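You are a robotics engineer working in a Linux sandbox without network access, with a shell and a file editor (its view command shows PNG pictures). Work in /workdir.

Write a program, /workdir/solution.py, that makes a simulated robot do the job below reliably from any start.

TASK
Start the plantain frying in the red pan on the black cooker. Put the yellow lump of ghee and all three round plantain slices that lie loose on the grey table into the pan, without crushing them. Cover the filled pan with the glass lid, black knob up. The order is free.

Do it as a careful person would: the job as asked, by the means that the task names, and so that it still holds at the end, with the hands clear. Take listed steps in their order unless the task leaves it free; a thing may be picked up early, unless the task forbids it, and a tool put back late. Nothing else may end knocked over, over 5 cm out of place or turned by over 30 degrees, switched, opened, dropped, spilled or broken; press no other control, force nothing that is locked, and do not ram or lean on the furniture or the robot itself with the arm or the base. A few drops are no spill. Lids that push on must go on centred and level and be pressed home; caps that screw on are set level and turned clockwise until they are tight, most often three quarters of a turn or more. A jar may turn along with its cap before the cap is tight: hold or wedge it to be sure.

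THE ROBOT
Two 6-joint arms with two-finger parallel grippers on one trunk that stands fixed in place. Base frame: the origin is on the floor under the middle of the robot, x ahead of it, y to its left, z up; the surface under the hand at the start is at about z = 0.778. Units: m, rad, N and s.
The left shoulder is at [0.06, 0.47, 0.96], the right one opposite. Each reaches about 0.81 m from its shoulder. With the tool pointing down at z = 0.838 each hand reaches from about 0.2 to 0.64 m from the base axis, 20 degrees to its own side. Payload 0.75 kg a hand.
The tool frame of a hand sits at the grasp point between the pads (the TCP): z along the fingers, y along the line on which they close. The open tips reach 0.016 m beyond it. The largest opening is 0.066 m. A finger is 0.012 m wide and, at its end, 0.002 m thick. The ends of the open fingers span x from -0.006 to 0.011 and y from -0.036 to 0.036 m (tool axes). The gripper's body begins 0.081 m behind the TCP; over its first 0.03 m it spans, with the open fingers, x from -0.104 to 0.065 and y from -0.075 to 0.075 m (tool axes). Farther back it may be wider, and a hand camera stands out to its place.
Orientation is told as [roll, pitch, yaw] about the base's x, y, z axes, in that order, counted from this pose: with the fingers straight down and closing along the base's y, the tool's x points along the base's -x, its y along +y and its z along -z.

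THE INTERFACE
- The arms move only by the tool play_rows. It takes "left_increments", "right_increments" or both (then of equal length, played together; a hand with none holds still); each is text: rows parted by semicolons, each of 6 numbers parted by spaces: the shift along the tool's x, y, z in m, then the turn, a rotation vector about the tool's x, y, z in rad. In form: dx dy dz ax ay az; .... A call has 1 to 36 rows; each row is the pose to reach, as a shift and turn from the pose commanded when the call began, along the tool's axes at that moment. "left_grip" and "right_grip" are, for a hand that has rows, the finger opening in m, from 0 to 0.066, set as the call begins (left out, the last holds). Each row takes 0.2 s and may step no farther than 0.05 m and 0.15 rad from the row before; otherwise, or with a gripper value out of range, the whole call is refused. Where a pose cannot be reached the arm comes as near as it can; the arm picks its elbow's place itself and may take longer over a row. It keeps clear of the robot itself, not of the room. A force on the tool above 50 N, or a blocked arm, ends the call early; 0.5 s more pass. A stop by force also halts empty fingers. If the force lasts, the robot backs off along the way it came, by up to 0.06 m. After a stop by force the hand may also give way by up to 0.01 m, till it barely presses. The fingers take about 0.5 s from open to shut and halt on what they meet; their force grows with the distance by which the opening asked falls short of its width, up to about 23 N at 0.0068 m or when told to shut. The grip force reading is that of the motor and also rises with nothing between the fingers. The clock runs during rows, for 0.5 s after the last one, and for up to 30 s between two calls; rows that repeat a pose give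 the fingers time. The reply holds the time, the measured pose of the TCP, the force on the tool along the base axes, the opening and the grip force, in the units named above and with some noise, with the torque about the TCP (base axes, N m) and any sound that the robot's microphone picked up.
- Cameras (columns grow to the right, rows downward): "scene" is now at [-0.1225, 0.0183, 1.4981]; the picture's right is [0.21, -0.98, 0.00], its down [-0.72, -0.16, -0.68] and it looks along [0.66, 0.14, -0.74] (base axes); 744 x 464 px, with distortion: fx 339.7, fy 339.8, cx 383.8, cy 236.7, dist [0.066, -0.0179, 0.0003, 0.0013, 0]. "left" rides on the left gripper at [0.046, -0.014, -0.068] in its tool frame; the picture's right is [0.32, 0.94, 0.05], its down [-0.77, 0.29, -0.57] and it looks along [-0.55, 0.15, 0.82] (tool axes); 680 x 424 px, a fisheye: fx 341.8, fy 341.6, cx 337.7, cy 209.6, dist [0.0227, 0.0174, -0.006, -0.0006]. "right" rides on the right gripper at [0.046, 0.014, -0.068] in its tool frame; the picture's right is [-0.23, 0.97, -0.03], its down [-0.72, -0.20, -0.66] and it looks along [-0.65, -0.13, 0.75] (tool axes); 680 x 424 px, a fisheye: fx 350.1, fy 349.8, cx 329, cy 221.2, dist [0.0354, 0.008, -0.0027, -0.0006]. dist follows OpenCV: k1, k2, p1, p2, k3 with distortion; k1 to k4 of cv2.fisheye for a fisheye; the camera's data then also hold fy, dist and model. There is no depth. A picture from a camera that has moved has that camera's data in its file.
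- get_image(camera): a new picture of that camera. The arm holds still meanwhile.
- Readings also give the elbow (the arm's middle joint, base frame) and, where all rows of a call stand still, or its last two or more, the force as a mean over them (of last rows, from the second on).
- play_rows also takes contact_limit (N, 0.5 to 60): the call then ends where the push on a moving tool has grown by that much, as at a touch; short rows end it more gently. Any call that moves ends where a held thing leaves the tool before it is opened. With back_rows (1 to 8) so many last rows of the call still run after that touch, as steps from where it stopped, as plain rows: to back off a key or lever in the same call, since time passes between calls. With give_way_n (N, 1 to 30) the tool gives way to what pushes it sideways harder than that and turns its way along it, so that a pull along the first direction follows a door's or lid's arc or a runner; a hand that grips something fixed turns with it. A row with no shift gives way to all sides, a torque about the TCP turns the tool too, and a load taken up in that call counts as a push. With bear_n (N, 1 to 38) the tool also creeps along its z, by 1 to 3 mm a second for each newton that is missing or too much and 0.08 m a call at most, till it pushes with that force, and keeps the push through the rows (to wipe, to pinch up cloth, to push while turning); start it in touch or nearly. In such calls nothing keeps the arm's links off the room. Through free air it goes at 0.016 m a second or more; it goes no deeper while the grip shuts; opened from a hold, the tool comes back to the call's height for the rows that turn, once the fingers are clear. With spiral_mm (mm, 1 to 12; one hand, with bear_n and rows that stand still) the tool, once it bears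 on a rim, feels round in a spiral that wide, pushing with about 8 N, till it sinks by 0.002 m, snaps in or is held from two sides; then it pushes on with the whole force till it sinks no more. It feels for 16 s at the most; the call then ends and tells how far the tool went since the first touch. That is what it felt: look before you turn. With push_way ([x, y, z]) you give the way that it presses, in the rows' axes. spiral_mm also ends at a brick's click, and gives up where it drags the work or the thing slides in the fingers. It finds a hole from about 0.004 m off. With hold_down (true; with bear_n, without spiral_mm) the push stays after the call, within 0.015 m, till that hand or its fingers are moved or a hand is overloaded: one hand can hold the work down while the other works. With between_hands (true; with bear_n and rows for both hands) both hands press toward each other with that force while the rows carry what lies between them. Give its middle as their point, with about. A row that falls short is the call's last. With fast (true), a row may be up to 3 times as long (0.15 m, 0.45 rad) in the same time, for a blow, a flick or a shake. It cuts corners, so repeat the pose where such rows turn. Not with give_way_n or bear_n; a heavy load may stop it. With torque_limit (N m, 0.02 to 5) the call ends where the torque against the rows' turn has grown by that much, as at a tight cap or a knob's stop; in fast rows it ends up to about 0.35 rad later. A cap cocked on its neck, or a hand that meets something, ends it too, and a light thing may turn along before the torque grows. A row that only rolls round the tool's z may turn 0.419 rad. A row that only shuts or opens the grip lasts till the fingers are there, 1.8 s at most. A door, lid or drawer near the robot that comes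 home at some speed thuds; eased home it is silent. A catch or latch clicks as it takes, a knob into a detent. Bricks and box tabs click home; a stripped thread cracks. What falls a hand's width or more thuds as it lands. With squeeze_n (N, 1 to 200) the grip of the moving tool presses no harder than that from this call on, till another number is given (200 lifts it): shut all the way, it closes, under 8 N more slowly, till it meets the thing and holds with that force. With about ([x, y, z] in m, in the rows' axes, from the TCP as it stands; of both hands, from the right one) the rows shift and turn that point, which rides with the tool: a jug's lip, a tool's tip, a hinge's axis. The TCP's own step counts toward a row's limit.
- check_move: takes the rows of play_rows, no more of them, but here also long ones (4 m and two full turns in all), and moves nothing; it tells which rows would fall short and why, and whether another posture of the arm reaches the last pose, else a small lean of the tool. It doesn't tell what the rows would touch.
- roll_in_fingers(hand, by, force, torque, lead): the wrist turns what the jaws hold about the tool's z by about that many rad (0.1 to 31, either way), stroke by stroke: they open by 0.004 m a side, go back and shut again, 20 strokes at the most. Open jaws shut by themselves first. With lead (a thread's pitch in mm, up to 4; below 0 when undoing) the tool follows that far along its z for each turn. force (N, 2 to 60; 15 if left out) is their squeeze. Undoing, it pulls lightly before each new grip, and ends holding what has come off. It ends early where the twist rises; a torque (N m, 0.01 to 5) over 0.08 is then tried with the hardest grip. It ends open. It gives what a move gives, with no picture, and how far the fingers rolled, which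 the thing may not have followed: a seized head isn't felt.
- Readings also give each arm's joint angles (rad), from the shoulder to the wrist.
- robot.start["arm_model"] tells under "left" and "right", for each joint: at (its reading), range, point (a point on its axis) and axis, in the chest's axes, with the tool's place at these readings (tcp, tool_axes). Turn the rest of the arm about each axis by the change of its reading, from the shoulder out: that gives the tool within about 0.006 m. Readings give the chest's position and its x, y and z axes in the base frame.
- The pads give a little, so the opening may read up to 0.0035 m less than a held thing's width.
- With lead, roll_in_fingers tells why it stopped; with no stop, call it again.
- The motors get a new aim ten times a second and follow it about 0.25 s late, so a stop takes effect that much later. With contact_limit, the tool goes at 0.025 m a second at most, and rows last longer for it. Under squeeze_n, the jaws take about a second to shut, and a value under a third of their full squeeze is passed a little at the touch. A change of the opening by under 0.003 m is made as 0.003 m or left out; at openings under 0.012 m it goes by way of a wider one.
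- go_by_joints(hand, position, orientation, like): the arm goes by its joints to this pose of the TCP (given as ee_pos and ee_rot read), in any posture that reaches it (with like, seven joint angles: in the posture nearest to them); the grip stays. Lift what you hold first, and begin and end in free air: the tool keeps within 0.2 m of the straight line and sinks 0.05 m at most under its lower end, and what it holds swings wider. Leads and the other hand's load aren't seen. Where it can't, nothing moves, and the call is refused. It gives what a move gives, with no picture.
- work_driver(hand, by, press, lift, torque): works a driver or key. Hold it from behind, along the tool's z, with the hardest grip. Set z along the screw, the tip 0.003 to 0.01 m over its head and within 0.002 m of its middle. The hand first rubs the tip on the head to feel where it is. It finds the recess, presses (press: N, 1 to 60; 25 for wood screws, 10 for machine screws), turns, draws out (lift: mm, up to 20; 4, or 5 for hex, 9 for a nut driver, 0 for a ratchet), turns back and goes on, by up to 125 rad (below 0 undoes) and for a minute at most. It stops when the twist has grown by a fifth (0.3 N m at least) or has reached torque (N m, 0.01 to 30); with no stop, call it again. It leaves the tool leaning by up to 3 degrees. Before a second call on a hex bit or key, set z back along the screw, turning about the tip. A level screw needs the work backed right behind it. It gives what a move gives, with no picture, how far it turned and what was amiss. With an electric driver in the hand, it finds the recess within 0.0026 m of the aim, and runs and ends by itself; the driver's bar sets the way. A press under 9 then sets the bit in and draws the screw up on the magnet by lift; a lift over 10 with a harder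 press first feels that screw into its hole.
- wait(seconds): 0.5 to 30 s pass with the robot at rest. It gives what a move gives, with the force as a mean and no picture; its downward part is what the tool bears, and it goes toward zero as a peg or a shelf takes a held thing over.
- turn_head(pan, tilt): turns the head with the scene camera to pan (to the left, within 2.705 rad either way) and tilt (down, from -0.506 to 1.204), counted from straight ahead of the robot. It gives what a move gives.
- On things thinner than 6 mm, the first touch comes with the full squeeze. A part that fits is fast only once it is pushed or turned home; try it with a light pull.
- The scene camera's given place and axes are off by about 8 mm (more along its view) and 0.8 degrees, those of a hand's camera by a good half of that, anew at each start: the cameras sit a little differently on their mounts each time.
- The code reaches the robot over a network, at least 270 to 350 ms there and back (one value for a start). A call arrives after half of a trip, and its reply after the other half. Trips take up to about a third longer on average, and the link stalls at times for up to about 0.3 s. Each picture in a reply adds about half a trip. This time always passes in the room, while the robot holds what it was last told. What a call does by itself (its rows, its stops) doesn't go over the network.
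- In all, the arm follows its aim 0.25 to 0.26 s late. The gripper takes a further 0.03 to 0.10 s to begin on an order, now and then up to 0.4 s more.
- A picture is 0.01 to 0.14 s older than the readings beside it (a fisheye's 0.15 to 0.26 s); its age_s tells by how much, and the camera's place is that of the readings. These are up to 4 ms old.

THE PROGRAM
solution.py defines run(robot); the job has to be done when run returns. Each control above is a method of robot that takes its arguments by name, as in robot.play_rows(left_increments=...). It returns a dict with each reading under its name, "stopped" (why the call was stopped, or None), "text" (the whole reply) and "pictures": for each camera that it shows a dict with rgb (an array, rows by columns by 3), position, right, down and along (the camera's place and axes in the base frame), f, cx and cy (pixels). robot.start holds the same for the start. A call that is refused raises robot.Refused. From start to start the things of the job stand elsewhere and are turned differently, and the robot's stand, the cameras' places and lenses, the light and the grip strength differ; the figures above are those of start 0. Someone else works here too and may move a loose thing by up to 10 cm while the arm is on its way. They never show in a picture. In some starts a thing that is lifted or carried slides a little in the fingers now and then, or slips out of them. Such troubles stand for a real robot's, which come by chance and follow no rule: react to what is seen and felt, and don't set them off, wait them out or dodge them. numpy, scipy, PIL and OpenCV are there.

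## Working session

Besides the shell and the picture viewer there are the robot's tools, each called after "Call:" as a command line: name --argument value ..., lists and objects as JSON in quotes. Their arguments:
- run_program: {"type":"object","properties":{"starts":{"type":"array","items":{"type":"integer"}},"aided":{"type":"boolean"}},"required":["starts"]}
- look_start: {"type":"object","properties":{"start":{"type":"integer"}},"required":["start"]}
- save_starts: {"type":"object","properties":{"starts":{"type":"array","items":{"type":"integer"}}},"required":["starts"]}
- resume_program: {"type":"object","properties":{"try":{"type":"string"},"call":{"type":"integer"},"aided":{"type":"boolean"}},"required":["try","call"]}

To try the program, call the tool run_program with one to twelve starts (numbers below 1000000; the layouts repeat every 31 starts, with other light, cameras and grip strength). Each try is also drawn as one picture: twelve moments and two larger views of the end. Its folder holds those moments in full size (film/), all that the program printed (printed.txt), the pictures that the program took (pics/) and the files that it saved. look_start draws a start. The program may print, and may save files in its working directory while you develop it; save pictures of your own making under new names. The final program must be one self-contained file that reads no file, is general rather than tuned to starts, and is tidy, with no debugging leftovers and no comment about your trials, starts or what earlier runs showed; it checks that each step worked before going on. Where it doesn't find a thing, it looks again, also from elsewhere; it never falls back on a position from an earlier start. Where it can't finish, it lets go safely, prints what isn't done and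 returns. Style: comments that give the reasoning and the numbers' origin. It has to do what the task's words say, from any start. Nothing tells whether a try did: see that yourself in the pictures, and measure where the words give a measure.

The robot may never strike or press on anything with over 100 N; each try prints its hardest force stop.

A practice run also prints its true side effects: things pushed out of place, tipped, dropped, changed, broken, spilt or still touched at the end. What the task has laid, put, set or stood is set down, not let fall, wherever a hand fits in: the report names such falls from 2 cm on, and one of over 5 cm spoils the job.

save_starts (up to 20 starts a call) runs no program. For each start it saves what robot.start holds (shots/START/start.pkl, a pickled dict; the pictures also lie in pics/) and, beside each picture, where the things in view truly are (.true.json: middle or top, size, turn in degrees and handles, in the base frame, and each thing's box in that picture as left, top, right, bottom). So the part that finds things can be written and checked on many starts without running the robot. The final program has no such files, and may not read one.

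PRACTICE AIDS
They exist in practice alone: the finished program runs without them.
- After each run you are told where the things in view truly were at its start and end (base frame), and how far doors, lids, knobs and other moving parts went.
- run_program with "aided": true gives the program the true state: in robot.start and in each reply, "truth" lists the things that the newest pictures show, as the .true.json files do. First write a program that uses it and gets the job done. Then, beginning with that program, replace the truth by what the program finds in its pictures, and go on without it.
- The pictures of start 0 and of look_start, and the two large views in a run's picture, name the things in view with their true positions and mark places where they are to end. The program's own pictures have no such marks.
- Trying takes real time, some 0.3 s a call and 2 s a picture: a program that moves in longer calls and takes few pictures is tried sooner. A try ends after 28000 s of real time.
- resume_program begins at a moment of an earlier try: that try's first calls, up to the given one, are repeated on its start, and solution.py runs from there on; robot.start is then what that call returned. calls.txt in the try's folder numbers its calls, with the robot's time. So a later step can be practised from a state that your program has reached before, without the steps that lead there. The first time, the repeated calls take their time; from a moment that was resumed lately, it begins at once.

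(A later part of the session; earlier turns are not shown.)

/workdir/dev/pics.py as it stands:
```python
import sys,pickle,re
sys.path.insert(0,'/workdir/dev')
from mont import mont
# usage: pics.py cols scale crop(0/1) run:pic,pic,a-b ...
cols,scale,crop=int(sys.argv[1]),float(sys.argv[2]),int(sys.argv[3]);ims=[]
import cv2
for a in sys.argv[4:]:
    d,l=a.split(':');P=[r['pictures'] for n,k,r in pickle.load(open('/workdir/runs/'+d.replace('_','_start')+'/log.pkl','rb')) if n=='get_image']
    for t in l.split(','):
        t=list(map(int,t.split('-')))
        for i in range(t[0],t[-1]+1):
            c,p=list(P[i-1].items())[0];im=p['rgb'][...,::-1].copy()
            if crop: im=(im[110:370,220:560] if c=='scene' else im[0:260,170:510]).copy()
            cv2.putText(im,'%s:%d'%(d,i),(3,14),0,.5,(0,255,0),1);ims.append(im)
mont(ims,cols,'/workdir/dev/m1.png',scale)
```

```bash
cd /workdir; sed -n 421,900p src/50_job.py
```

```text
        tip, axes = self.plan_laying(arm.pose()[1], TIP + [0.0, side * OPEN / 2, 0.005])
        self.travel(arm, tip + self.OVER * UP, axes, 0.6)
        arm.descend(tip)
        self.reading = self.robot.wait(seconds=30)

    def fetch_next(self):
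        world = self.map

        def order(food):
            # The hand's camera passes low over the places of nearer pieces, so those go first.
            # The ghee goes last: as it melts, foam and steam hide what is in the pan.
            return self.is_ghee(food), apart(world.where(food.landmark), self.right.shoulder)

        obstacle = Trouble("no more food is seen")
        for food in sorted(world.food, key=order):
            for plan, act in ((self.plan_grasp, self.pick), (self.plan_drag, self.drag)):
                try:
                    axes, offset = plan(food)
                except Trouble as trouble:
                    obstacle = trouble
                else:
                    return act(food, axes, offset)
        self.patience -= 3                      # more looks are unlikely to change this
        raise obstacle

    def fill_pan(self):
        """Put the food in. If patience runs out, the map holds what is still seen outside."""
        bumped = False
        while self.missing():
            try:
                if bumped:
                    bumped = False
                    self.back_off()
                if self.held:
                    self.lay()
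                    continue
                if not self.map.food:
                    self.patience -= 1
                    self.survey_food()
                if self.patience <= 0 or not self.missing():
                    return
                self.fetch_next()
            except Trouble as trouble:
                bumped = isinstance(trouble, Bump)
                self.patience -= 4 if bumped else 1
                if self.patience < -4:
                    raise
                print(f"Looking again: {trouble}.")
                if not self.held:
                    self.map.food = []

    # The lid.

    def survey_lid(self):
        """Map the lid's knob; gives the way from it to the cord, if that lies on the lid."""
        world, arm = self.map, self.left
        scene = self.look("scene")
        world.note_pan(scene, 0.006)
        view = self.look_at(arm, world.where(world.pan), 0.27)      # ties this arm to the pan
        world.note_pan(view, 0.05)
        world.solve()
        middle = np.array([0.45, 0.3, world.table + KNOB_HEIGHT])   # of the table's left half
        hints = [knob for knob, _ in find_knobs(scene, middle, 0.42)
                 if apart(knob, arm.shoulder) < 0.75]
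        world.knob = None
        for hint in sorted(hints, key=lambda knob: -knob[1]) + [middle, middle + [0, 0.2, 0]]:
            if world.note_knob(self.look_at(arm, hint, 0.25), hint, 0.0):
                world.note_knob(scene, world.where(world.knob), 0.05)
                return world.cord_side(scene)
        raise Trouble("the lid was not found")

    def plan_over_pan(self):
        """The most upright tool axes that reach the knob of a seated lid."""
        world, arm = self.map, self.left
        knob, leans = world.where(world.pan) + KNOB_HEIGHT * UP, np.arange(0.0, 0.75, 0.03)
        axes = attitude(arm.azimuth(knob), leans)
        return axes[self.easiest(arm, knob + axes @ TIP, axes, leans, KNOB_WIDTH, world.table)]

    def plan_lid(self):
        """Tool axes at the knob and over the pan; both have one lean, to keep the lid level."""
        world, arm = self.map, self.left
        knob, over = world.where(world.knob), self.plan_over_pan()
        lean, swings = np.arccos(min(-over[2, 2], 1)), np.arange(-1.6, 1.7, 0.1)
        axes = attitude(arm.azimuth(knob) + swings, lean)
        # The wrist keeps to the table's side of the knob, away from the wall on the left.
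        outside = np.maximum((knob + axes @ arm.wrist)[:, 1] - max(knob[1], arm.shoulder[1]), 0)
        # A hand that reaches the knob with more lean, too, has reach to spare for the lift.
        spare = arm.reaches(knob, attitude(arm.azimuth(knob) + swings, lean + 0.15))
        costs = abs(swings) + 30 * outside + 9 * ~spare
        best = self.easiest(arm, knob + axes @ TIP, axes, costs, OPEN, world.table)
        print('  lid lean %.2f swing %.2f'%(lean,swings[best])) #dbg
        return axes[best], over

    def holds_lid(self):
        return 0.7 < self.left.opening / KNOB_WIDTH < 1.3

    def grip_knob(self, knob, axes):
        """Grip the knob from nearby; gives its place from the fingertips, in the tool's axes."""
        arm = self.left
        # The glass is 22 mm under the cap's middle; tips that touch it would drag the lid.
        goal = knob + axes @ [0.001, 0.0, 0.014]
        arm.move(goal + self.OVER * UP, axes, 0.5)
        if arm.descend(goal) and (arm.tip - goal)[2] > 0.012:
            raise Bump("something stops the hand above the knob")
        arm.grip(0.0, 200)
        print('  gripped knob',arm.tip-goal,arm.opening,'b %.1f'%arm.bearing);self.look('left') #dbg
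        if not self.holds_lid():
            raise Trouble("the fingers missed the knob")
        tip, grasp = arm.rest = arm.pose()
        return (knob - tip) @ grasp * [1, 0, 1]

    def take_lid(self, wary):
        """Take the lid from the table; gives the tool's axes over the pan and the knob's seat."""
        world, arm = self.map, self.left
        cord = self.survey_lid()
        axes, over = self.plan_lid()
        knob = world.knob
        seen = any(world.note_knob(view, world.where(knob), 0.02)
                   for view in self.close_looks(arm, world.where(knob), axes))
        if not seen or world.knob != knob:
            raise Trouble("the lid is no longer where it was")
        report(self,'lid hover') #dbg
        seat = self.grip_knob(world.where(knob), axes)
        if wary and not cord.any():             # an unseen cord would come from the cooker
            cord = unit(flat(world.where(world.pan) - world.where(knob)))
        if cord.any():                          # lifted where it lies, the lid would take it along
            tip, axes = arm.pose()
            arm.move(tip - 0.04 * cord + 0.035 * UP, axes, 0.3)
            print('  sidestep',arm.tip-tip) #dbg
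        return over, seat

    def retake_lid(self):
        """Grip the lid on the pan. Black on black, the knob doesn't show; the band tells where
        it is."""
        world, arm = self.map, self.left
        knob = world.where(world.pan) + (KNOB_HEIGHT - 0.003) * UP
        knob += world.lid_offset(self.look("scene"), LID_RISE + 0.003)
        over = self.plan_over_pan()
        self.travel(arm, knob + self.OVER * UP, over)
        self.grip_knob(knob, over)

    def bring_lid(self, over, seat):
        """Carry the lid over the pan and lower it till it touches the rim."""
        world, arm = self.map, self.left
        self.rise(arm, 0.6)
        world.note_pan(self.look("scene"), 0.006)
        world.solve()
        goal = world.where(world.pan) + KNOB_HEIGHT * UP - over @ seat
        self.travel(arm, goal + 0.05 * UP, over, 0.7)
        # Along the line of sight, an error of height looks like an offset, so that counts half.
        view = self.look("scene")
        offset = world.lid_offset(view, LID_RISE + (arm.tip - goal)[2])
        sight = unit(flat(goal - view.origin))
        goal = flat(arm.tip) + goal[2] * UP - offset + 0.5 * (offset @ sight) * sight
        if not self.holds_lid():
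            raise Trouble("the lid has slipped away")
        if not arm.descend(goal, 0.025) or (arm.tip - goal)[2] > 0.022:
            raise Trouble("the lid doesn't meet the pan's rim")
        arm.rest = arm.pose()
        print('  lid touch',arm.tip-goal,'b %.1f'%arm.bearing) #dbg

    def seat_lid(self):
        """The lid's skirt drops into the pan only within 2 mm of its middle; elsewhere it rides
        on the rim, 3 mm higher. Shift it till it is seen where a seated lid is."""
        world, arm = self.map, self.left
        for _ in range(3):
            view = self.look("scene")
            if np.linalg.norm(world.lid_offset(view, LID_RISE)) < 0.002:
                return
            offset = world.lid_offset(view, LID_RISE + 0.003)
            distance = np.linalg.norm(offset)
            if distance < 0.009:                # short slides, as the picture may err by 3 mm
                arm.nudge(-min(1.2 * distance, 0.004) * unit(offset) - 0.001 * UP)
                continue
            # Farther off, its other edge hangs inside the pan and would drag that along.
            goal = arm.tip - offset
            arm.nudge(0.002 * unit(offset))
            arm.swing_up(0.08)
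            print('  lifted',arm.tip-goal) #dbg
            arm.descend(goal, 0.02)

    def cover(self):
        """Put the lid on the pan; tells whether it is seen to sit there with the hand gone."""
        world, arm = self.map, self.left
        on_pan = False
        for attempt in range(6):
            # A lid within 1 cm covers the pan; if it is over 5 mm off, one more try is worth it.
            tolerance = 0.01 if on_pan else 0.005
            try:
                if on_pan:
                    self.retake_lid()
                else:
                    self.bring_lid(*self.take_lid(wary=attempt > 0))
                self.seat_lid()
            except Trouble as trouble:
                print(f"Looking again: {trouble}.")
            taken, kept = arm.rest is not None, self.holds_lid()
            self.let_go(arm)
            on_pan = taken and apart(arm.tip, world.where(world.pan)) < 0.06
            self.park(arm)
            if on_pan and kept:
                if np.linalg.norm(world.lid_offset(self.look("scene"), LID_RISE)) < tolerance:
                    return True
        return False

    def do(self):
        covered = False
        try:
            self.survey_cooker()
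            self.fill_pan()
            self.park(self.right)
            # Food that is found nowhere has most likely fallen in unseen, so the lid goes on.
            covered = not (self.missing() and self.map.food) and self.cover()
        except (Trouble, self.robot.Refused) as trouble:
            print(f"Giving up: {trouble}.")
            for arm, step in itertools.product((self.left, self.right), (self.let_go, self.park)):
                with contextlib.suppress(Trouble, self.robot.Refused):
                    step(arm)
        if self.missing():
            print(f"Not done: {self.missing()} of the {PIECES} pieces were not seen in the pan.")
        if not covered:
            print("Not done: the pan is not covered.")


def run(robot):
    Job(robot).do()
```

```bash
cd /workdir; ls runs/023_start78 runs/023_start78/pics | head -120; grep -n "lid touch" runs/023_start78/trace.txt; awk '/lid hover/{f=1} f' runs/023_start78/trace.txt | cut -c1-230 | head -220
```

```text
runs/023_start78:
calls.txt
film
film.png
log.pkl
pics
printed.txt
solution.py
trace.txt

runs/023_start78/pics:
000_left.json
000_left.png
000_right.json
000_right.png
000_scene.json
000_scene.png
003_left.json
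003_left.png
007_right.json
007_right.png
009_scene.json
009_scene.png
013_right.json
013_right.png
017_scene.json
017_scene.png
021_right.json
021_right.png
024_right.json
024_right.png
028_right.json
028_right.png
038_right.json
038_right.png
040_right.json
040_right.png
043_right.json
043_right.png
048_scene.json
048_scene.png
049_right.json
049_right.png
061_right.json
061_right.png
066_right.json
066_right.png
074_right.json
074_right.png
077_right.json
077_right.png
079_right.json
079_right.png
085_scene.json
085_scene.png
086_right.json
086_right.png
098_right.json
098_right.png
102_right.json
102_right.png
110_right.json
110_right.png
120_right.json
120_right.png
126_right.json
126_right.png
130_scene.json
130_scene.png
133_right.json
133_right.png
137_right.json
137_right.png
140_right.json
140_right.png
149_right.json
149_right.png
152_right.json
152_right.png
156_right.json
156_right.png
161_scene.json
161_scene.png
162_right.json
162_right.png
173_right.json
173_right.png
176_right.json
176_right.png
184_right.json
184_right.png
186_right.json
186_right.png
192_right.json
192_right.png
195_scene.json
195_scene.png
198_right.json
198_right.png
202_right.json
202_right.png
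207_right.json
207_right.png
216_right.json
216_right.png
221_right.json
221_right.png
224_right.json
224_right.png
231_right.json
231_right.png
234_scene.json
234_scene.png
237_right.json
237_right.png
240_right.json
240_right.png
243_right.json
243_right.png
253_right.json
434:  lid touch [-0.0008 -0.0016  0.0022] b 3.8
  report lid hover table 4.9 corner [1.  2.3 4.7] pan [1.3 2.5 5.9] knob [-2.7  6.3  4.8]
      . 403.4 l 4 cmd [0.4331 0.5319 0.8712] err [-7.4 -1.4 -6.2] [-0.   1.6 -0.1] b 1.8 w 0.066 0.0 q [-0.003, 0.108, 0.0, 2.211, -0.553, 0.604, 1.34] None
      . 404.6 l 2 cmd [0.4408 0.5336 0.8512] err [-6.4 -1.4 -5. ] [ 0.   1.1 -0. ] b 2.0 w 0.066 0.1 q [-0.007, 0.171, 0.0, 2.211, -0.627, 0.534, 1.429] None
      . 405.7 l 1 cmd [0.4397 0.5337 0.8426] err [-6.8 -1.4 -5.3] [-0.1  1.3 -0.2] b 2.3 w 0.066 0.1 q [-0.007, 0.197, 0.0, 2.211, -0.634, 0.529, 1.436] None
      . 406.8 l 1 cmd [0.4401 0.5337 0.8394] err [-6.4 -1.4 -5.9] [-0.   1.1 -0.1] b 2.3 w 0.066 0.1 q [-0.007, 0.209, 0.0, 2.211, -0.648, 0.517, 1.452] None
      . 408.0 l 1 cmd [0.4402 0.5337 0.8364] err [-5.7 -0.6 -5.2] [-0.   0.9 -0.1] b 1.6 w 0.066 0.0 q [-0.01, 0.216, 0.0, 2.211, -0.656, 0.51, 1.461] None
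      . 409.8 l 1 cmd [0.4402 0.5337 0.8364] err [-6.6 -0.4 -6.3] [-0.1  1.3 -0. ] b 2.0 w 0.0394 32.8 q [-0.01, 0.22, 0.0, 2.21, -0.649, 0.513, 1.454] None
  gripped knob [ 0.0002  0.0009 -0.0019] 0.0394 b 2.0
  [pic 62 call 257 left]
      . 412.4 l 6 cmd [0.4365 0.5732 0.8651] err [-13.3  -3.5 -27.3] [-0.8  3.8 -0. ] b -6.3 w 0.0394 32.5 q [-0.131, 0.195, 0.0, 2.19, -0.517, 0.55, 1.197] None
  sidestep [-0.0129  0.0358  0.0072]
      . 414.6 l 7 cmd [0.4478 0.5748 0.956 ] err [ -8.5  -1.  -30.2] [-0.9  4.5  0.2] b -5.9 w 0.0394 32.1 q [-0.136, -0.033, 0.0, 2.187, -0.504, 0.562, 1.183] None
      . 416.7 l 6 cmd [0.4406 0.5725 1.0578] err [ -1.6  -0.3 -31.3] [-0.8  4.4  0.3] b -6.2 w 0.0394 32.8 q [-0.136, -0.136, 0.0, 1.915, -0.305, 0.974, 0.915] None
  [pic 63 call 261 scene]
  rim scene 113 [-0.0001  0.      0.    ] 0.1183
      . 424.2 l 29 cmd [0.4231 0.0144 1.0635] err [ -0.1   3.1 -23.6] [1.9 1.9 0.3] b -0.6 w 0.0388 31.9 q [0.88, 0.503, 0.0, 0.979, 0.045, 1.223, 0.016] None
      . 425.7 l 3 cmd [0.4236 0.0147 1.0123] err [ -0.7   2.3 -24.6] [ 2.1  1.9 -0. ] b -2.6 w 0.0388 31.0 q [0.881, 0.506, 0.0, 1.145, 0.049, 1.056, 0.009] None
  [pic 64 call 264 scene]
  lid ring [-0.0022 -0.002   0.    ]
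  lidtruth [-0.005 -0.002  0.075] tilt 3 foot 0.082
      . 427.4 l 1 cmd [0.425  0.0163 0.9975] err [ -2.6   1.3 -16.8] [ 1.5  1.4 -0.3] b -0.8 w 0.0388 31.6 q [0.881, 0.517, 0.0, 1.147, 0.049, 1.061, 0.009] None
      . 428.4 l 1 cmd [0.4269 0.0171 0.9868] err [ -4.2   1.2 -19.9] [ 1.9  1.6 -0.3] b -1.4 w 0.0388 31.6 q [0.88, 0.539, 0.0, 1.148, 0.045, 1.063, 0.012] None
      . 429.4 l 1 cmd [0.4287 0.017  0.9838] err [ -5.4   1.7 -18.2] [ 1.9  1.7 -0.3] b -0.3 w 0.0388 31.2 q [0.88, 0.543, 0.0, 1.148, 0.045, 1.063, 0.012] None
      . 430.5 l 1 cmd [0.4287 0.0169 0.9808] err [ -5.    0.4 -15.1] [ 1.3  1.4 -0.4] b 1.0 w 0.0388 30.7 q [0.88, 0.543, 0.0, 1.148, 0.047, 1.056, 0.012] None
      . 431.6 l 1 cmd [0.4288 0.0169 0.9778] err [ -5.2   0.1 -12.4] [ 1.2  1.  -0.3] b 1.2 w 0.0388 31.0 q [0.881, 0.543, 0.0, 1.148, 0.045, 1.054, 0.012] None
      . 432.7 l 1 cmd [0.4288 0.0168 0.9748] err [-5.1  0.2 -9.6] [ 0.9  0.8 -0.4] b 2.7 w 0.0388 30.8 q [0.881, 0.545, 0.0, 1.148, 0.045, 1.054, 0.012] None
      . 433.8 l 1 cmd [0.4289 0.0167 0.9719] err [-5.2 -0.  -6.9] [ 0.7  0.7 -0.4] b 3.8 w 0.0388 30.6 q [0.881, 0.545, 0.0, 1.148, 0.045, 1.052, 0.01] None
  lid touch [-0.0008 -0.0016  0.0022] b 3.8
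  [pic 65 call 272 scene]
  lid ring [0.0005 0.0001 0.    ]
  lidtruth [-0.005  0.     0.053] tilt 3 foot 0.059
      . 435.9 l 1 cmd [0.4289 0.0167 0.9719] err [-3.4  1.5 -9.3] [ 1.   1.  -0.4] b 1.9 w 0.066 0.1 q [0.876, 0.552, 0.0, 1.145, 0.049, 1.058, 0.007] None
      . 438.0 l 6 cmd [0.4233 0.0234 1.0614] err [  0.6  -2.  -33.6] [ 2.7  2.4 -0.1] b -4.4 w 0.066 0.1 q [0.874, 0.438, 0.0, 1.147, 0.047, 1.054, 0.012] None
      . 442.0 l 16 cmd [0.3123 0.433  1.2136] err [  7.2  -2.5 -11.9] [ 0.3  2.1 -0.3] b -2.8 w 0.066 0.1 q [0.129, -0.276, 0.0, 1.377, 0.03, 1.946, 0.127] None
  [pic 66 call 277 scene]
  lid ring [-0.0053  0.0006  0.    ]
  lidtruth [-0.008  0.     0.05 ] tilt 2 foot 0.059
  [pic 67 call 278 scene]
  lid ring [-0.0077  0.0005  0.    ]
  lidtruth [-0.008  0.     0.05 ] tilt 2 foot 0.059
  easiest cost 0.45 room 0.0783 0.4235
      . 448.5 l 16 cmd [0.4113 0.02   1.0633] err [ 0.1  3.5 -9.7] [1.  1.  0.3] b 2.4 w 0.066 0.0 q [0.892, 0.436, 0.0, 1.049, 0.04, 1.197, 0.026] None
      . 449.8 l 2 cmd [0.4118 0.0203 1.0139] err [ 0.6  1.1 -6.8] [ 0.9  0.8 -0.1] b 1.0 w 0.066 0.1 q [0.892, 0.442, 0.0, 1.196, 0.042, 1.042, 0.023] None
      . 450.9 l 1 cmd [0.4153 0.0164 1.001 ] err [ 0.3  0.9 -3.2] [ 0.5  0.5 -0.1] b 2.0 w 0.066 0.1 q [0.892, 0.459, 0.0, 1.201, 0.042, 1.011, 0.023] None
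      . 452.2 l 2 cmd [0.4156 0.0151 0.9793] err [ 0.2  2.2 -6.2] [ 0.7  0.3 -0. ] b 1.6 w 0.066 0.0 q [0.894, 0.494, 0.0, 1.215, 0.037, 0.998, 0.024] None
      . 453.3 l 1 cmd [0.416  0.0136 0.9724] err [-0.3  2.8 -6.4] [ 0.7  0.6 -0. ] b 2.5 w 0.066 0.1 q [0.894, 0.508, 0.0, 1.215, 0.038, 0.997, 0.024] None
      . 454.3 l 1 cmd [0.4165 0.0129 0.9694] err [-0.2  2.5 -6.9] [0.8 0.6 0.1] b 2.8 w 0.066 0.0 q [0.894, 0.513, 0.0, 1.215, 0.04, 0.991, 0.024] None
      . 456.5 l 1 cmd [0.4165 0.0129 0.9694] err [-0.   3.9 -8.3] [1.2 0.6 0.2] b 2.5 w 0.0388 33.2 q [0.894, 0.515, 0.0, 1.215, 0.035, 0.995, 0.026] None
  gripped knob [ 0.0002  0.0013 -0.0003] 0.0388 b 2.5
  [pic 68 call 286 left]
  [pic 69 call 287 scene]
  lid ring [-0.009  -0.0015  0.    ]
  lidtruth [-0.01  -0.001  0.05 ] tilt 3 foot 0.057
  lid ring [-0.0121 -0.0017  0.    ]
  lidtruth [-0.01  -0.001  0.05 ] tilt 3 foot 0.057
      . 458.8 l 1 cmd [0.4146 0.0126 0.9694] err [ 1.9  4.1 -8.2] [0.9 0.4 0.3] b 1.6 w 0.0388 33.1 q [0.894, 0.517, 0.0, 1.215, 0.035, 0.995, 0.026] None
      . 460.9 l 6 cmd [0.4104 0.0179 1.0491] err [  3.8  -0.3 -88. ] [7.3 5.8 0.3] b -0.6 w 0.0388 32.7 q [0.895, 0.511, 0.0, 1.222, 0.037, 1.0, 0.028] stopped in row 6 (left hand): the force on the tool passed its limit at 50 N (
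Looking again: the left arm halted: stopped in row 6 (left hand): the force on the tool passed its limit at 50 N (the readings are from after the stop); the commanded pose is now the measured one.
      . 462.2 l 1 cmd [0.4142 0.0176 0.9611] err [-0.3 -0.2  0. ] [-0.1  0.  -0. ] b 0.6 w 0.066 0.2 q [0.895, 0.511, 0.0, 1.222, 0.038, 1.0, 0.028] None
      . 464.2 l 6 cmd [0.4097 0.0232 1.0507] err [  1.4  -1.2 -16.3] [1.1 0.9 0. ] b -4.3 w 0.066 0.0 q [0.895, 0.38, 0.0, 1.227, 0.038, 0.993, 0.028] None
      . 468.3 l 16 cmd [0.3123 0.433  1.2136] err [ 2.7  3.9 -8.4] [-1.3  0.8 -0.1] b -2.9 w 0.066 0.1 q [0.086, -0.302, 0.0, 1.391, 0.061, 1.934, 0.099] None
  [pic 70 call 294 scene]
  lid ring [-0.0119 -0.0006  0.    ]
  lidtruth [-0.012  0.     0.05 ] tilt 4 foot 0.055
  [pic 71 call 295 scene]
  lid ring [-0.0151 -0.0008  0.    ]
  lidtruth [-0.012  0.     0.05 ] tilt 4 foot 0.055
  easiest cost 0.45 room 0.0783 0.4235
      . 475.0 l 16 cmd [0.4038 0.0188 1.0632] err [ 0.1  2.  -9.3] [1.1 0.9 0.4] b 1.7 w 0.066 0.1 q [0.908, 0.426, 0.0, 1.065, 0.03, 1.192, 0.047] None
      . 476.3 l 2 cmd [0.4043 0.0191 1.0138] err [-0.3 -0.1 -9. ] [ 0.8  0.8 -0. ] b 0.6 w 0.066 0.0 q [0.909, 0.429, 0.0, 1.223, 0.033, 1.026, 0.044] None
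      . 477.3 l 1 cmd [0.4078 0.0152 1.0009] err [-1.1  0.2 -3.4] [0.4 0.5 0. ] b 2.7 w 0.066 0.0 q [0.909, 0.443, 0.0, 1.229, 0.035, 1.0, 0.042] None
      . 478.6 l 2 cmd [0.4095 0.0147 0.9794] err [-1.4 -0.3 -3.6] [ 0.3  0.2 -0.1] b 2.4 w 0.066 0.1 q [0.909, 0.48, 0.0, 1.234, 0.031, 0.99, 0.042] None
      . 479.6 l 1 cmd [0.4101 0.0148 0.9708] err [-1.5 -0.8 -2.9] [ 0.1  0.  -0.2] b 2.4 w 0.066 0.1 q [0.909, 0.492, 0.0, 1.236, 0.031, 0.983, 0.042] None
      . 480.8 l 1 cmd [0.4102 0.0153 0.9669] err [-2.2 -0.1 -6.1] [ 0.6  0.4 -0.3] b 1.8 w 0.066 0.1 q [0.908, 0.503, 0.0, 1.236, 0.031, 0.991, 0.04] None
      . 482.6 l 1 cmd [0.4102 0.0153 0.9669] err [ 0.3  2.3 -6.5] [ 1.   0.3 -0.1] b 4.0 w 0.0388 33.6 q [0.904, 0.504, 0.0, 1.234, 0.026, 0.997, 0.04] None
  gripped knob [ 0.0016  0.0035 -0.0009] 0.0388 b 4.0
  [pic 72 call 303 left]
  [pic 73 call 304 scene]
  lid ring [-0.0151 -0.0018  0.    ]
  lidtruth [-0.015  0.     0.05 ] tilt 4 foot 0.054
  lid ring [-0.0173 -0.0019  0.    ]
  lidtruth [-0.015  0.     0.05 ] tilt 4 foot 0.054
      . 484.9 l 1 cmd [0.4083 0.0151 0.9669] err [ 2.2  2.4 -6.5] [0.8 0.1 0. ] b 2.6 w 0.0388 32.9 q [0.904, 0.504, 0.0, 1.234, 0.026, 0.997, 0.04] None
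      . 487.3 l 6 cmd [0.4043 0.0202 1.0466] err [  0.2  -2.2 -85.1] [ 7.2  5.6 -0. ] b -1.1 w 0.0388 33.0 q [0.911, 0.496, 0.0, 1.244, 0.031, 1.002, 0.045] stopped in row 6 (left hand): the arm was blocked; the commanded pose is 
Looking again: the left arm halted: stopped in row 6 (left hand): the arm was blocked; the commanded pose is now the measured one.
      . 488.6 l 1 cmd [0.4045 0.018  0.9615] err [-0.5 -0.1  0. ] [-0.1  0.2  0.1] b 0.1 w 0.066 0.1 q [0.911, 0.496, 0.0, 1.244, 0.033, 1.004, 0.047] None
      . 490.7 l 6 cmd [0.4    0.0238 1.0511] err [  1.6  -0.8 -14.3] [1.1 0.9 0.2] b -3.9 w 0.066 0.2 q [0.909, 0.358, 0.0, 1.25, 0.031, 0.998, 0.047] None
      . 494.6 l 15 cmd [0.3123 0.433  1.2136] err [ 1.6  3.4 -5.6] [-1.2  0.7  0.1] b -2.4 w 0.066 0.0 q [0.089, -0.304, 0.0, 1.381, 0.059, 1.943, 0.106] None
  [pic 74 call 311 scene]
  lid ring [-0.008  -0.0018  0.    ]
  lidtruth [-0.017 -0.002  0.05 ] tilt 6 foot 0.048
```

```bash
cd /workdir; cat src/45_kitchen.py; grep -n "def find_band" -A45 src/20_view.py
```

```text
# ---------------------------------------------------------------- what is where

class Food:
    """A piece of food outside the pan."""

    def __init__(self, landmark, blob):
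        self.landmark, self.support = landmark, blob.support
        self.shape = blob                   # the sighting from most nearly above
        self.yellows = []                   # its colour in each picture of the hand's camera
        self.last = None                    # the view and the ray of the newest sighting
        self.grasp = self.seat = None       # the tool's axes as it was taken; its place in them


class Kitchen(Map):
    """The map, with the things of the job as its landmarks."""

    # The pan's cross-section, as shares of its radius and depth: floor, wall, rim and handle.
    PAN_PROFILE = np.array([(0.0, 0.06), (0.62, 0.06), (0.85, 0.3), (1.0, 1.0), (1.25, 1.42),
                            (1.39, 1.42)])

    def __init__(self, arms):
        super().__init__(arms)
        self.pan = self.cooker = self.knob = None       # the cooker's is its far right corner
        self.rim_ray = None                 # from the head's camera to the middle of the pan's rim
        self.open_views = {hand: [] for hand in arms}   # taken with the fingers wide open
        self.tips = {hand: {1: [], -1: []} for hand in arms}
        self.food = []
        self.filling = []                   # places of the food in the pan, from its centre
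        self.berth = 0.0                    # the cooker counts as so much larger once it was bumped

    def level(self, support):
        top = self.where(self.cooker)[2]
        return {"table": self.table, "cooker": top, "pan": top + 0.004}[support]

    def spot(self, food):
        """A piece's place, on the line of its newest sighting in case it was moved a little."""
        view, ray = food.last
        sight = view.axes @ ray
        return view.origin + sight * (sight @ (self.where(food.landmark) - view.origin))

    def beside_cooker(self, points):
        """Horizontal distance from the cooker. Its corners are rounded by 15 mm, and its far
        side lies 3 mm beyond the edge that the pictures show."""
        ahead, left = (heading(self.extra(self.cooker) + angle) for angle in (0, np.pi / 2))
        local = (points - self.where(self.cooker) - 0.003 * ahead) @ np.column_stack([-ahead, left])
        beyond = np.maximum(abs(local - COOKER_SIZE / 2) - COOKER_SIZE / 2 + 0.015, 0)
        return np.maximum(np.linalg.norm(beyond, axis=-1) - 0.015, 0)

    def surface(self, view, ray):
        """What a piece of food on this ray lies on, and that surface's level."""
        rim = self.where(self.pan)
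        if apart(view.on_level(ray, rim[2]), rim) < self.extra(self.pan):
            support = "pan"
        elif self.beside_cooker(view.on_level(ray, self.level("cooker"))) == 0:
            support = "cooker"
        else:
            support = "table"
        return support, self.level(support)

    def clearance(self, points, but=None):
        """Distance of points from cooker, pan and food, each taken as solid down to the table,
        so that a hand which is clear stays clear on its way straight up."""
        def distance(sideways, top):
            return np.hypot(np.maximum(sideways, 0), np.maximum(points[..., 2] - top, 0))

        def radius(centre):
            return np.linalg.norm((points - centre)[..., :2], axis=-1)

        rim, top = self.where(self.pan), self.level("cooker")
        least, out = distance(self.beside_cooker(points) - self.berth, top), radius(rim)
        for share in np.linspace(*self.PAN_PROFILE[[1, -1], 0], 15)[1:]:
            height = top + (rim[2] - top) * np.interp(share, *self.PAN_PROFILE.T)
            least = np.minimum(least, distance(abs(out - share * self.extra(self.pan)), height))
        lumps = [self.where(food.landmark) for food in self.food if food is not but]
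        for lump in lumps + [rim + offset for offset in self.filling]:
            least = np.minimum(least, distance(radius(lump) - FOOD_RADIUS, lump[2] + FOOD_MIDDLE))
        return least

    # Sightings.

    def note_fingertips(self, view):
        """The open fingers' tips, seen by the hand's own camera, show how that camera sits.
        The room passes behind them, so only they stay dark in all pictures so far."""
        views, tips = self.open_views[view.camera], self.tips[view.camera]
        if view.opening < OPEN - 0.002 or all(len(found) >= 3 for found in tips.values()):
            return
        views.append(view)
        brightest = np.max([cv2.GaussianBlur(each.grey, (0, 0), 0.7) for each in views], axis=0)
        for side, found in tips.items():
            tip = find_fingertip(view, brightest, side)
            found += [] if tip is None else [tip]
        if all(tips.values()):
            self.sightings.get(views[0], []).clear()        # one sighting holds the median of all
            self.note(views[0], "tips", None,
                      view.rays([np.median(found, axis=0) for found in tips.values()]))
            self.solve((200, 20))
            self.place(view)
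        print('tips',view.camera,{s:np.array(t).tolist() for s,t in tips.items()},self.value[view.camera,"mount"]*1000) #dbg

    def rim_in(self, view, span):
        """Places on the pan's rim, sought within span of where it was; None if it isn't seen."""
        if self.pan is None:
            guess, radius = np.array([0.47, 0.0, self.table + COOKER_HEIGHT + PAN_DEPTH]), PAN_RADIUS
        else:
            guess, radius = self.where(self.pan), self.extra(self.pan)
        ring = search_ring(view, guess, radius * np.linspace(0.9, 1.1, 11), span)
        places = trace_ring(view, *ring, 0.01)
        print('  rim',view.camera,len(places),*( [fit_circle(places)[0]-guess,'%.4f'%fit_circle(places)[1]] if len(places)>5 else [])) #dbg
        return places if len(places) > 0.3 * len(ANGLES) else None

    def note_pan(self, view, doubt):
        """Enter the rim. If it is farther off than the camera can err, the pan has been moved."""
        places = self.rim_in(view, 0.25 if self.pan is None else 0.13)
        if places is None:
            return False
        centre = fit_circle(places)[0]
        if self.pan is None:
            self.pan = self.landmark(centre, COOKER_HEIGHT + PAN_DEPTH, 0.004, PAN_RADIUS, 0.004)
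        elif apart(centre, self.where(self.pan)) > doubt:
            print('  PAN MOVED') #dbg
            height, radius = self.value[self.pan][2:]
            self.pan = self.landmark(centre, height, 0.001, radius, 0.001)
        self.note(view, "ring", self.pan, view.rays_to(places))
        if view.camera == "scene":
            self.rim_ray = view.rays_to(find_band(view, centre, 0.01))
        return True

    def find_cooker(self, view):
        """Trace the right and the far edge of the black top that the pan stands on."""
        middle = flat(self.where(self.pan)) + (self.table + COOKER_HEIGHT) * UP
        ahead, left = heading(0.0), heading(np.pi / 2)
        right = trace_edge(view, middle - 0.16 * (ahead + left), ahead, -left, 0.32, 0.12, 0.35)
        if len(right) < 20:
            return False
        yaw = np.arctan(np.polyfit(right[:, 0], right[:, 1], 1)[0])
        ahead, left = heading(yaw), heading(yaw + np.pi / 2)
        start = middle + 0.16 * ahead + (right.mean(axis=0) - middle) @ left * left
        far = trace_edge(view, start, left, ahead, COOKER_SIZE[1], 0.1, 0.04)
        if len(far) < 10:
            return False
        corner = start + (far.mean(axis=0) - start) @ ahead * ahead
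        self.cooker = self.landmark(corner, COOKER_HEIGHT, 0.002, yaw, 0.1)
        return True

    def note_cooker(self, view, doubt):
        corner, yaw = self.where(self.cooker), self.extra(self.cooker)
        ahead, left = heading(yaw), heading(yaw + np.pi / 2)
        for kind, along, outward, length in (("far edge", left, ahead, COOKER_SIZE[1]),
                                             ("right edge", -ahead, -left, COOKER_SIZE[0])):
            # From outside, the cooker's side shows, and the outline is its foot instead.
            if (view.origin - corner) @ outward < -0.01:
                places = trace_edge(view, corner, along, outward, length, doubt + 0.01, 0.15)
                if len(places) >= 10:
                    self.note(view, kind, self.cooker, view.rays_to(places))

    def note_food(self, view, doubt, discover=True):
        """Enter the loose food that a view shows whole; gives the blob of each piece seen."""
        blobs = [blob for blob in find_food(view, self.surface)
                 if blob.whole and blob.support != "pan"]
        seen = {}
        if blobs and self.food:
            places = np.array([self.where(food.landmark) for food in self.food])
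            sights = unit(places - view.origin)[:, None]
            gaps = np.array([blob.centre for blob in blobs]) - places[:, None]
            gaps -= sights * (gaps * sights).sum(axis=2, keepdims=True)     # square to the sight
            # The camera's error shifts all pieces alike, by no more than doubt.
            shifts = [np.zeros(3)] + [gap for gap in gaps.reshape(-1, 3) if gap @ gap < doubt ** 2]
            shift = min(shifts, key=lambda s: 0.2 * np.linalg.norm(s) + np.minimum(
                np.linalg.norm(gaps - s, axis=2).min(axis=1), 0.015).sum())
            for food, misses in zip(self.food, np.linalg.norm(gaps - shift, axis=2)):
                if misses.min() < 0.012 and blobs[misses.argmin()] not in seen.values():
                    seen[food] = blobs[misses.argmin()]
            print('  food shift',shift*1000,'matched',len(seen),'of',len(self.food)) #dbg
        for blob in blobs:
            if discover and blob.is_lump() and blob not in seen.values():
                landmark = self.landmark(blob.centre, blob.centre[2] - self.table, 0.002)
                self.food.append(Food(landmark, blob))
                seen[self.food[-1]] = blob
                print('  new food',view.camera,blob.support,blob.centre,'%.0f/%.0f y%.2f'%(blob.short*1e3,blob.long*1e3,blob.yellow)) #dbg
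        for food, blob in seen.items():
            self.note(view, "point", food.landmark, blob.ray)
            food.last = view, blob.ray
            if view.camera != "scene":
                if not food.yellows or blob.steepness > food.shape.steepness:
                    food.shape = blob
                food.yellows.append(blob.yellow)
        return seen

    def note_filling(self, view):
        """Count the pieces in the pan as discs that fit into its yellow; foam is too fine."""
        rim, step = self.where(self.pan), 0.001
        grid = level_grid(flat(rim) + (self.level("pan") + FOOD_MIDDLE) * UP, 0.11, step)
        yellow = view.sample(yellowness(view), grid) > 0.085
        yellow &= np.linalg.norm((grid - rim)[..., :2], axis=2) < 0.105
        self.filling = []
        while True:
            depth = ndimage.distance_transform_edt(yellow) * step
            if depth.max() < 0.4 * FOOD_RADIUS:
                print('  filling',np.array(self.filling)[...,:2].round(3).tolist()) #dbg
                return
            middle = grid.reshape(-1, 3)[depth.argmax()]
            self.filling.append(middle - rim)
            yellow &= np.linalg.norm(grid - middle, axis=2) > 1.2 * FOOD_RADIUS

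    def note_knob(self, view, guess, doubt):
        """Enter the lid's knob; if it is farther off than the camera can err, it has been moved."""
        knobs = find_knobs(view, flat(guess) + (self.table + KNOB_HEIGHT) * UP, 0.18)
        print('  knobs',view.camera,[((k-guess).round(4),round(w,4)) for k,w in knobs]) #dbg
        if not knobs:
            return False
        knob, width = min(knobs, key=lambda found: apart(found[0], guess))
        ray, distance = view.rays_to(knob), np.linalg.norm(knob - view.origin)
        if (self.knob is None
                or np.linalg.norm(view.rays_to(self.where(self.knob)) - ray) * distance > doubt):
            self.knob = self.landmark(knob, KNOB_HEIGHT, 0.003, KNOB_WIDTH, 0.001)
        self.note(view, "point", self.knob, ray)
        self.note(view, "width", self.knob, width / distance)
        self.solve()
        return True

    def cord_side(self, view):
        """The way from the knob to where the black cord lies on the lid's band; 0 if it doesn't."""
        band = flat(self.where(self.knob)) + (self.table + 0.015) * UP
        darkest = view.sample(view.grey, circle(band, LID_RADIUS + np.arange(-7, 15) * 0.002))
        pull = np.maximum(0.55 - darkest.min(axis=1), 0) @ circle(np.zeros(3), [1.0])[:, 0]
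        print('  cord',pull) #dbg
        return unit(pull) if np.linalg.norm(pull) > 3 else np.zeros(3)      # 3: some 6 cm of cord

    def lid_offset(self, view, rise):
        """From the pan's rim to the lid's band, if that is so much higher. The head's camera
        has seen both from one place, so its error drops out."""
        seated = view.on_level(self.rim_ray, self.where(self.pan)[2]) + rise * UP
        print('  lid ring',find_band(view, seated, 0.05) - seated);lidtruth() #dbg
        return find_band(view, seated, 0.05) - seated


252:def find_band(view, guess, span):
253-    """Centre of the pan's rim or of the lid's steel band, as a narrow light ring at that level."""
254-    step = 0.001
255-    grid = level_grid(guess, span + LID_RADIUS + 0.02, step)
256-    # In blue, the pan's red wall is dark too. The top-hat keeps what is under 23 mm wide.
257-    disc = cv2.getStructuringElement(cv2.MORPH_ELLIPSE, (23, 23))
258-    narrow = cv2.morphologyEx(view.sample(view.rgb[..., 2].copy(), grid), cv2.MORPH_TOPHAT, disc)
259-    scores = []
260-    for radius in LID_RADIUS * np.linspace(0.98, 1.02, 5):
261-        distance = np.linalg.norm(level_grid(np.zeros(3), radius + 0.01, step), axis=2)
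262-        band = np.exp(-0.5 * ((distance - radius) / 0.003) ** 2)
263-        scores.append(cv2.filter2D(np.minimum(narrow, 0.6), -1, band / band.sum())
264-                      * (np.linalg.norm(grid - guess, axis=2) <= span))
265-    score = max(scores, key=np.max)
266-    peak = np.maximum(score - 0.95 * score.max(), 1e-12)
267-    return np.tensordot(peak, grid, 2) / peak.sum()
268-
269-
270-def trace_edge(view, start, along, outward, length, slack, skew):
271-    """Places on a straight edge, dark within and light outward, within slack and skew of a line."""
272-    steps = np.arange(0.0, length, 0.004)
273-    lines = (start + steps[:, None, None] * along
274-             + np.arange(-slack, slack, 0.0005)[None, :, None] * outward)
275-    # Several short windows, so that another edge or a finger nearby doesn't hide this one.
276-    found = [brightening(view, lines[:, i:i + 40]) for i in range(0, lines.shape[1] - 39, 20)]
277-    places = np.concatenate([places[clear] for places, clear in found])
278-    if len(places):     # print on the cooker is bright too, but only the table stays bright
279-        beyond = places[:, None] + np.linspace(0.004, 0.014, 6)[:, None] * outward
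280-        places = places[view.sample(view.grey, beyond).min(axis=1) > 0.45]
281-    _, first = np.unique(np.round(places / 0.001), axis=0, return_index=True)
282-    places = places[first]
283-    best = places[:0]
284-    for slant in np.arange(-skew, skew, 0.008) if len(places) else ():
285-        offset = (places - start) @ (outward + slant * along)
286-        agree = abs(offset[:, None] - offset) < 0.0013
287-        if agree.sum(axis=1).max() > len(best):
288-            best = places[agree[agree.sum(axis=1).argmax()]]
289-    return best
290-
291-
292-def find_fingertip(view, grey, side):
293-    """Pixel of an open finger's outer tip; None unless it stands out against a light ground."""
294-    rows, columns = np.indices(grey.shape)
295-
296-    def disc(centre, radius):
297-        return np.hypot(columns - centre[0], rows - centre[1]) < radius
```

```bash
cd /workdir; cat dev/lidonly.py dev/wrap.py dev/f3data.py dev/f3.py dev/replay.py; python dev/pics.py 3 2 250,130,520,330 023_78:64,65,66,69,73,74
```

```text
def _run(robot):
    job=Job(robot);job.survey_cooker();job.look_into_pan();job.park(job.right);print('Covered',job.cover())

# ---- development wrapper
import builtins,pickle,traceback
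np.set_printoptions(precision=4,suppress=True,linewidth=220)
_F=open('trace.txt','w');_LOG=[];_T={};_N=[0]
def trace(*a): builtins.print('      .',*a,file=_F,flush=True)
def print(*a):
    builtins.print(*a,file=_F,flush=True)
    if isinstance(a[0],str) and a[0][:1].isupper(): builtins.print(*a)
class _Robot:
    def __init__(s,r): s.r=r;s.start=r.start;s.Refused=r.Refused;_LOG.append(('start',{},r.start));s.tr(r.start)
    def tr(s,r):
        for t in r.get('truth') or []:
            k=t['name']
            if k=='plantain slice':
                near=[q for q in _T if q.startswith(k) and apart(_T[q]['centre'],t['centre'])<.02];k=near[0] if near else k+str(len(_T))
            _T[k]=t
    def __getattr__(s,n):
        def f(**k):
            r=getattr(s.r,n)(**k);_LOG.append((n,k,r));s.tr(r)
            if n=='get_image':_N[0]+=1;builtins.print('  [pic %d call %d %s]'%(_N[0],len(_LOG)-1,k['camera']),file=_F,flush=True)
            return r
        return f
def report(job,tag):
    K=job.map;o=[]
    if 'induction cooker' in _T:
        ck=_T['induction cooker'];z0=ck['foot_top_z'][0];yaw=np.radians(ck['yaw']);cor=np.array(ck['centre'])+.155*heading(yaw)+.1915*heading(yaw-np.pi/2)+[0,0,.03]
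        r=lambda v:np.round(1000*np.array(v),1)
        o+=['table',r(K.table-z0),'corner',r(K.where(K.cooker)-cor),'pan',r(K.where(K.pan)-[*_T['red kadai pan']['centre'][:2],z0+.125])]
        F=np.array([t['centre'] for k,t in _T.items() if k.startswith('plantain s') or k=='ghee lump'])
        for f in K.food:
            p=K.where(f.landmark);o+=[r(p-F[np.linalg.norm(F-p,axis=1).argmin()])]
        if K.knob is not None and 'glass pan lid' in _T: o+=['knob',r(K.where(K.knob)-_T['glass pan lid']['handles'][0])]
    print('  report',tag,*o)
def lidtruth():
    if 'glass pan lid' in _T:
        l,p=_T['glass pan lid'],_T['red kadai pan'];print('  lidtruth',np.array(l['centre'])-p['centre'],'tilt',l['tilt'],'foot',round(l['foot_top_z'][0]-p['foot_top_z'][0],4))
_run=run
def run(robot):
    try: _run(_Robot(robot))
    except Exception: print('Crash',traceback.format_exc())
    finally: pickle.dump(_LOG,open('log.pkl','wb'))
import sys,pickle,glob,numpy as np
D=[]
for d in sorted(glob.glob('runs/0*_start*')):
    if int(d[5:8])<14: continue
    try: L=pickle.load(open(d+'/log.pkl','rb'))
    except Exception: continue
    bare=None;lids=[]
    for n,k,r in L:
        if n=='get_image' and k['camera']=='scene':
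            T={t['name']:t for t in r.get('truth') or []}
            if 'red kadai pan' not in T: continue
            p=np.array(T['red kadai pan']['centre']);l=np.array(T['glass pan lid']['centre']) if 'glass pan lid' in T else None
            if l is None or np.linalg.norm((l-p)[:2])>0.25:
                if not lids: bare=(r['pictures']['scene'],p)
            elif (l-p)[2]<0.056 and np.linalg.norm((l-p)[:2])<0.02: lids.append((r['pictures']['scene'],l,p))
    if lids: D.append((d[5:],bare,[lids[0],lids[len(lids)//2],lids[-1]]))
pickle.dump(D,open('dev/f3.pkl','wb'));print(len(D))
import sys,pickle,numpy as np
sys.path.insert(0,'/workdir')
from solution import *
D=pickle.load(open('/workdir/dev/f3.pkl','rb'))
def band(view,guess,span,radii):
    step=.001
    grid = level_grid(guess, span + LID_RADIUS + 0.02, step)
    disc = cv2.getStructuringElement(cv2.MORPH_ELLIPSE, (23, 23))
    narrow = cv2.morphologyEx(view.sample(view.rgb[..., 2].copy(), grid), cv2.MORPH_TOPHAT, disc)
    out=[]
    for radius in radii:
        distance = np.linalg.norm(level_grid(np.zeros(3), radius + 0.01, step), axis=2)
        b = np.exp(-0.5 * ((distance - radius) / 0.003) ** 2)
        score=cv2.filter2D(np.minimum(narrow, 0.6), -1, b / b.sum())* (np.linalg.norm(grid - guess, axis=2) <= span)
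        peak = np.maximum(score - 0.95 * score.max(), 1e-12)
        out.append((score.max(),np.tensordot(peak, grid, 2) / peak.sum(),radius))
    return max(out,key=lambda o:o[0])[1:]
E={'band':[],'edge':[]}
for name,(pic,p),lids in D:
    v=View('scene',pic,None);rim=p+[0,0,0.019]
    c,r=fit_circle(trace_ring(v,*search_ring(v,rim,.118*np.linspace(.9,1.1,11),.05),.01))
    R=LID_RADIUS*np.linspace(.98,1.02,5);b0,r0=band(v,c,.01,R);o=[]
    for pic,l,pp in lids:
        w=View('scene',pic,None);rise=LID_RISE+(l-pp)[2]-.047;true=(l-p)[:2]
        b1,r1=band(w,b0+rise*UP,.05,R);e=(b1-b0)[:2]-true
        pl=trace_ring(w,b1,r1-.005,.007);c2,r2=fit_circle(pl);e2=(c2-c)[:2]-true
        E['band'].append(e);E['edge'].append(e2)
        o.append('%4.1f %4.1f r%.0f |%4.1f %4.1f dr%.1f n%d'%(*e*1e3,r1*1e3,*e2*1e3,(r2-r)*1e3,len(pl)))
    print(name.replace('start',''),'r0 %.0f'%(r0*1e3),o[0],' ## ',o[-1])
for k,e in E.items(): print(k,np.mean(e,0)*1e3,np.std(e,0)*1e3,abs(e-np.mean(e,0)).max(0)*1e3)
"""replay(run, npic) -> (module dict, job) with the run's own solution.py, stopped at the first call after picture npic"""
import pickle,sys,os,builtins
class Stop(BaseException): pass
def replay(run,npic,patch=lambda s:s):
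    d='/workdir/runs/'+run.replace('_','_start');L=pickle.load(open(d+'/log.pkl','rb'));os.chdir('/tmp')
    G={};exec(patch(open(d+'/solution.py').read()),G);jobs=[];views=[]
    G['print']=lambda *a:None
    J=G['Job'];init=J.__init__;look=J.look
    def i2(s,r): jobs.append(s);init(s,r)
    def l2(s,c): v=look(s,c);views.append(v);return v
    J.__init__=i2;J.look=l2
    class R:
        start=L[0][2];Refused=KeyError;i=0;n=0
        def __getattr__(s,name):
            def f(**k):
                R.i+=1
                if R.n>=npic or R.i>=len(L): raise Stop
                assert L[R.i][0]==name,(R.i,name,L[R.i][0])
                R.n+=name=='get_image';return L[R.i][2]
            return f
    try: G['_run'](G['_Robot'](R()))
    except Stop: pass
    return G,jobs[0],viewsTraceback (most recent call last):
  File "/workdir/dev/pics.py", line 5, in <module>
    cols,scale,crop=int(sys.argv[1]),float(sys.argv[2]),int(sys.argv[3]);ims=[]
                                                        ~~~^^^^^^^^^^^^^
ValueError: invalid literal for int() with base 10: '250,130,520,330'
```

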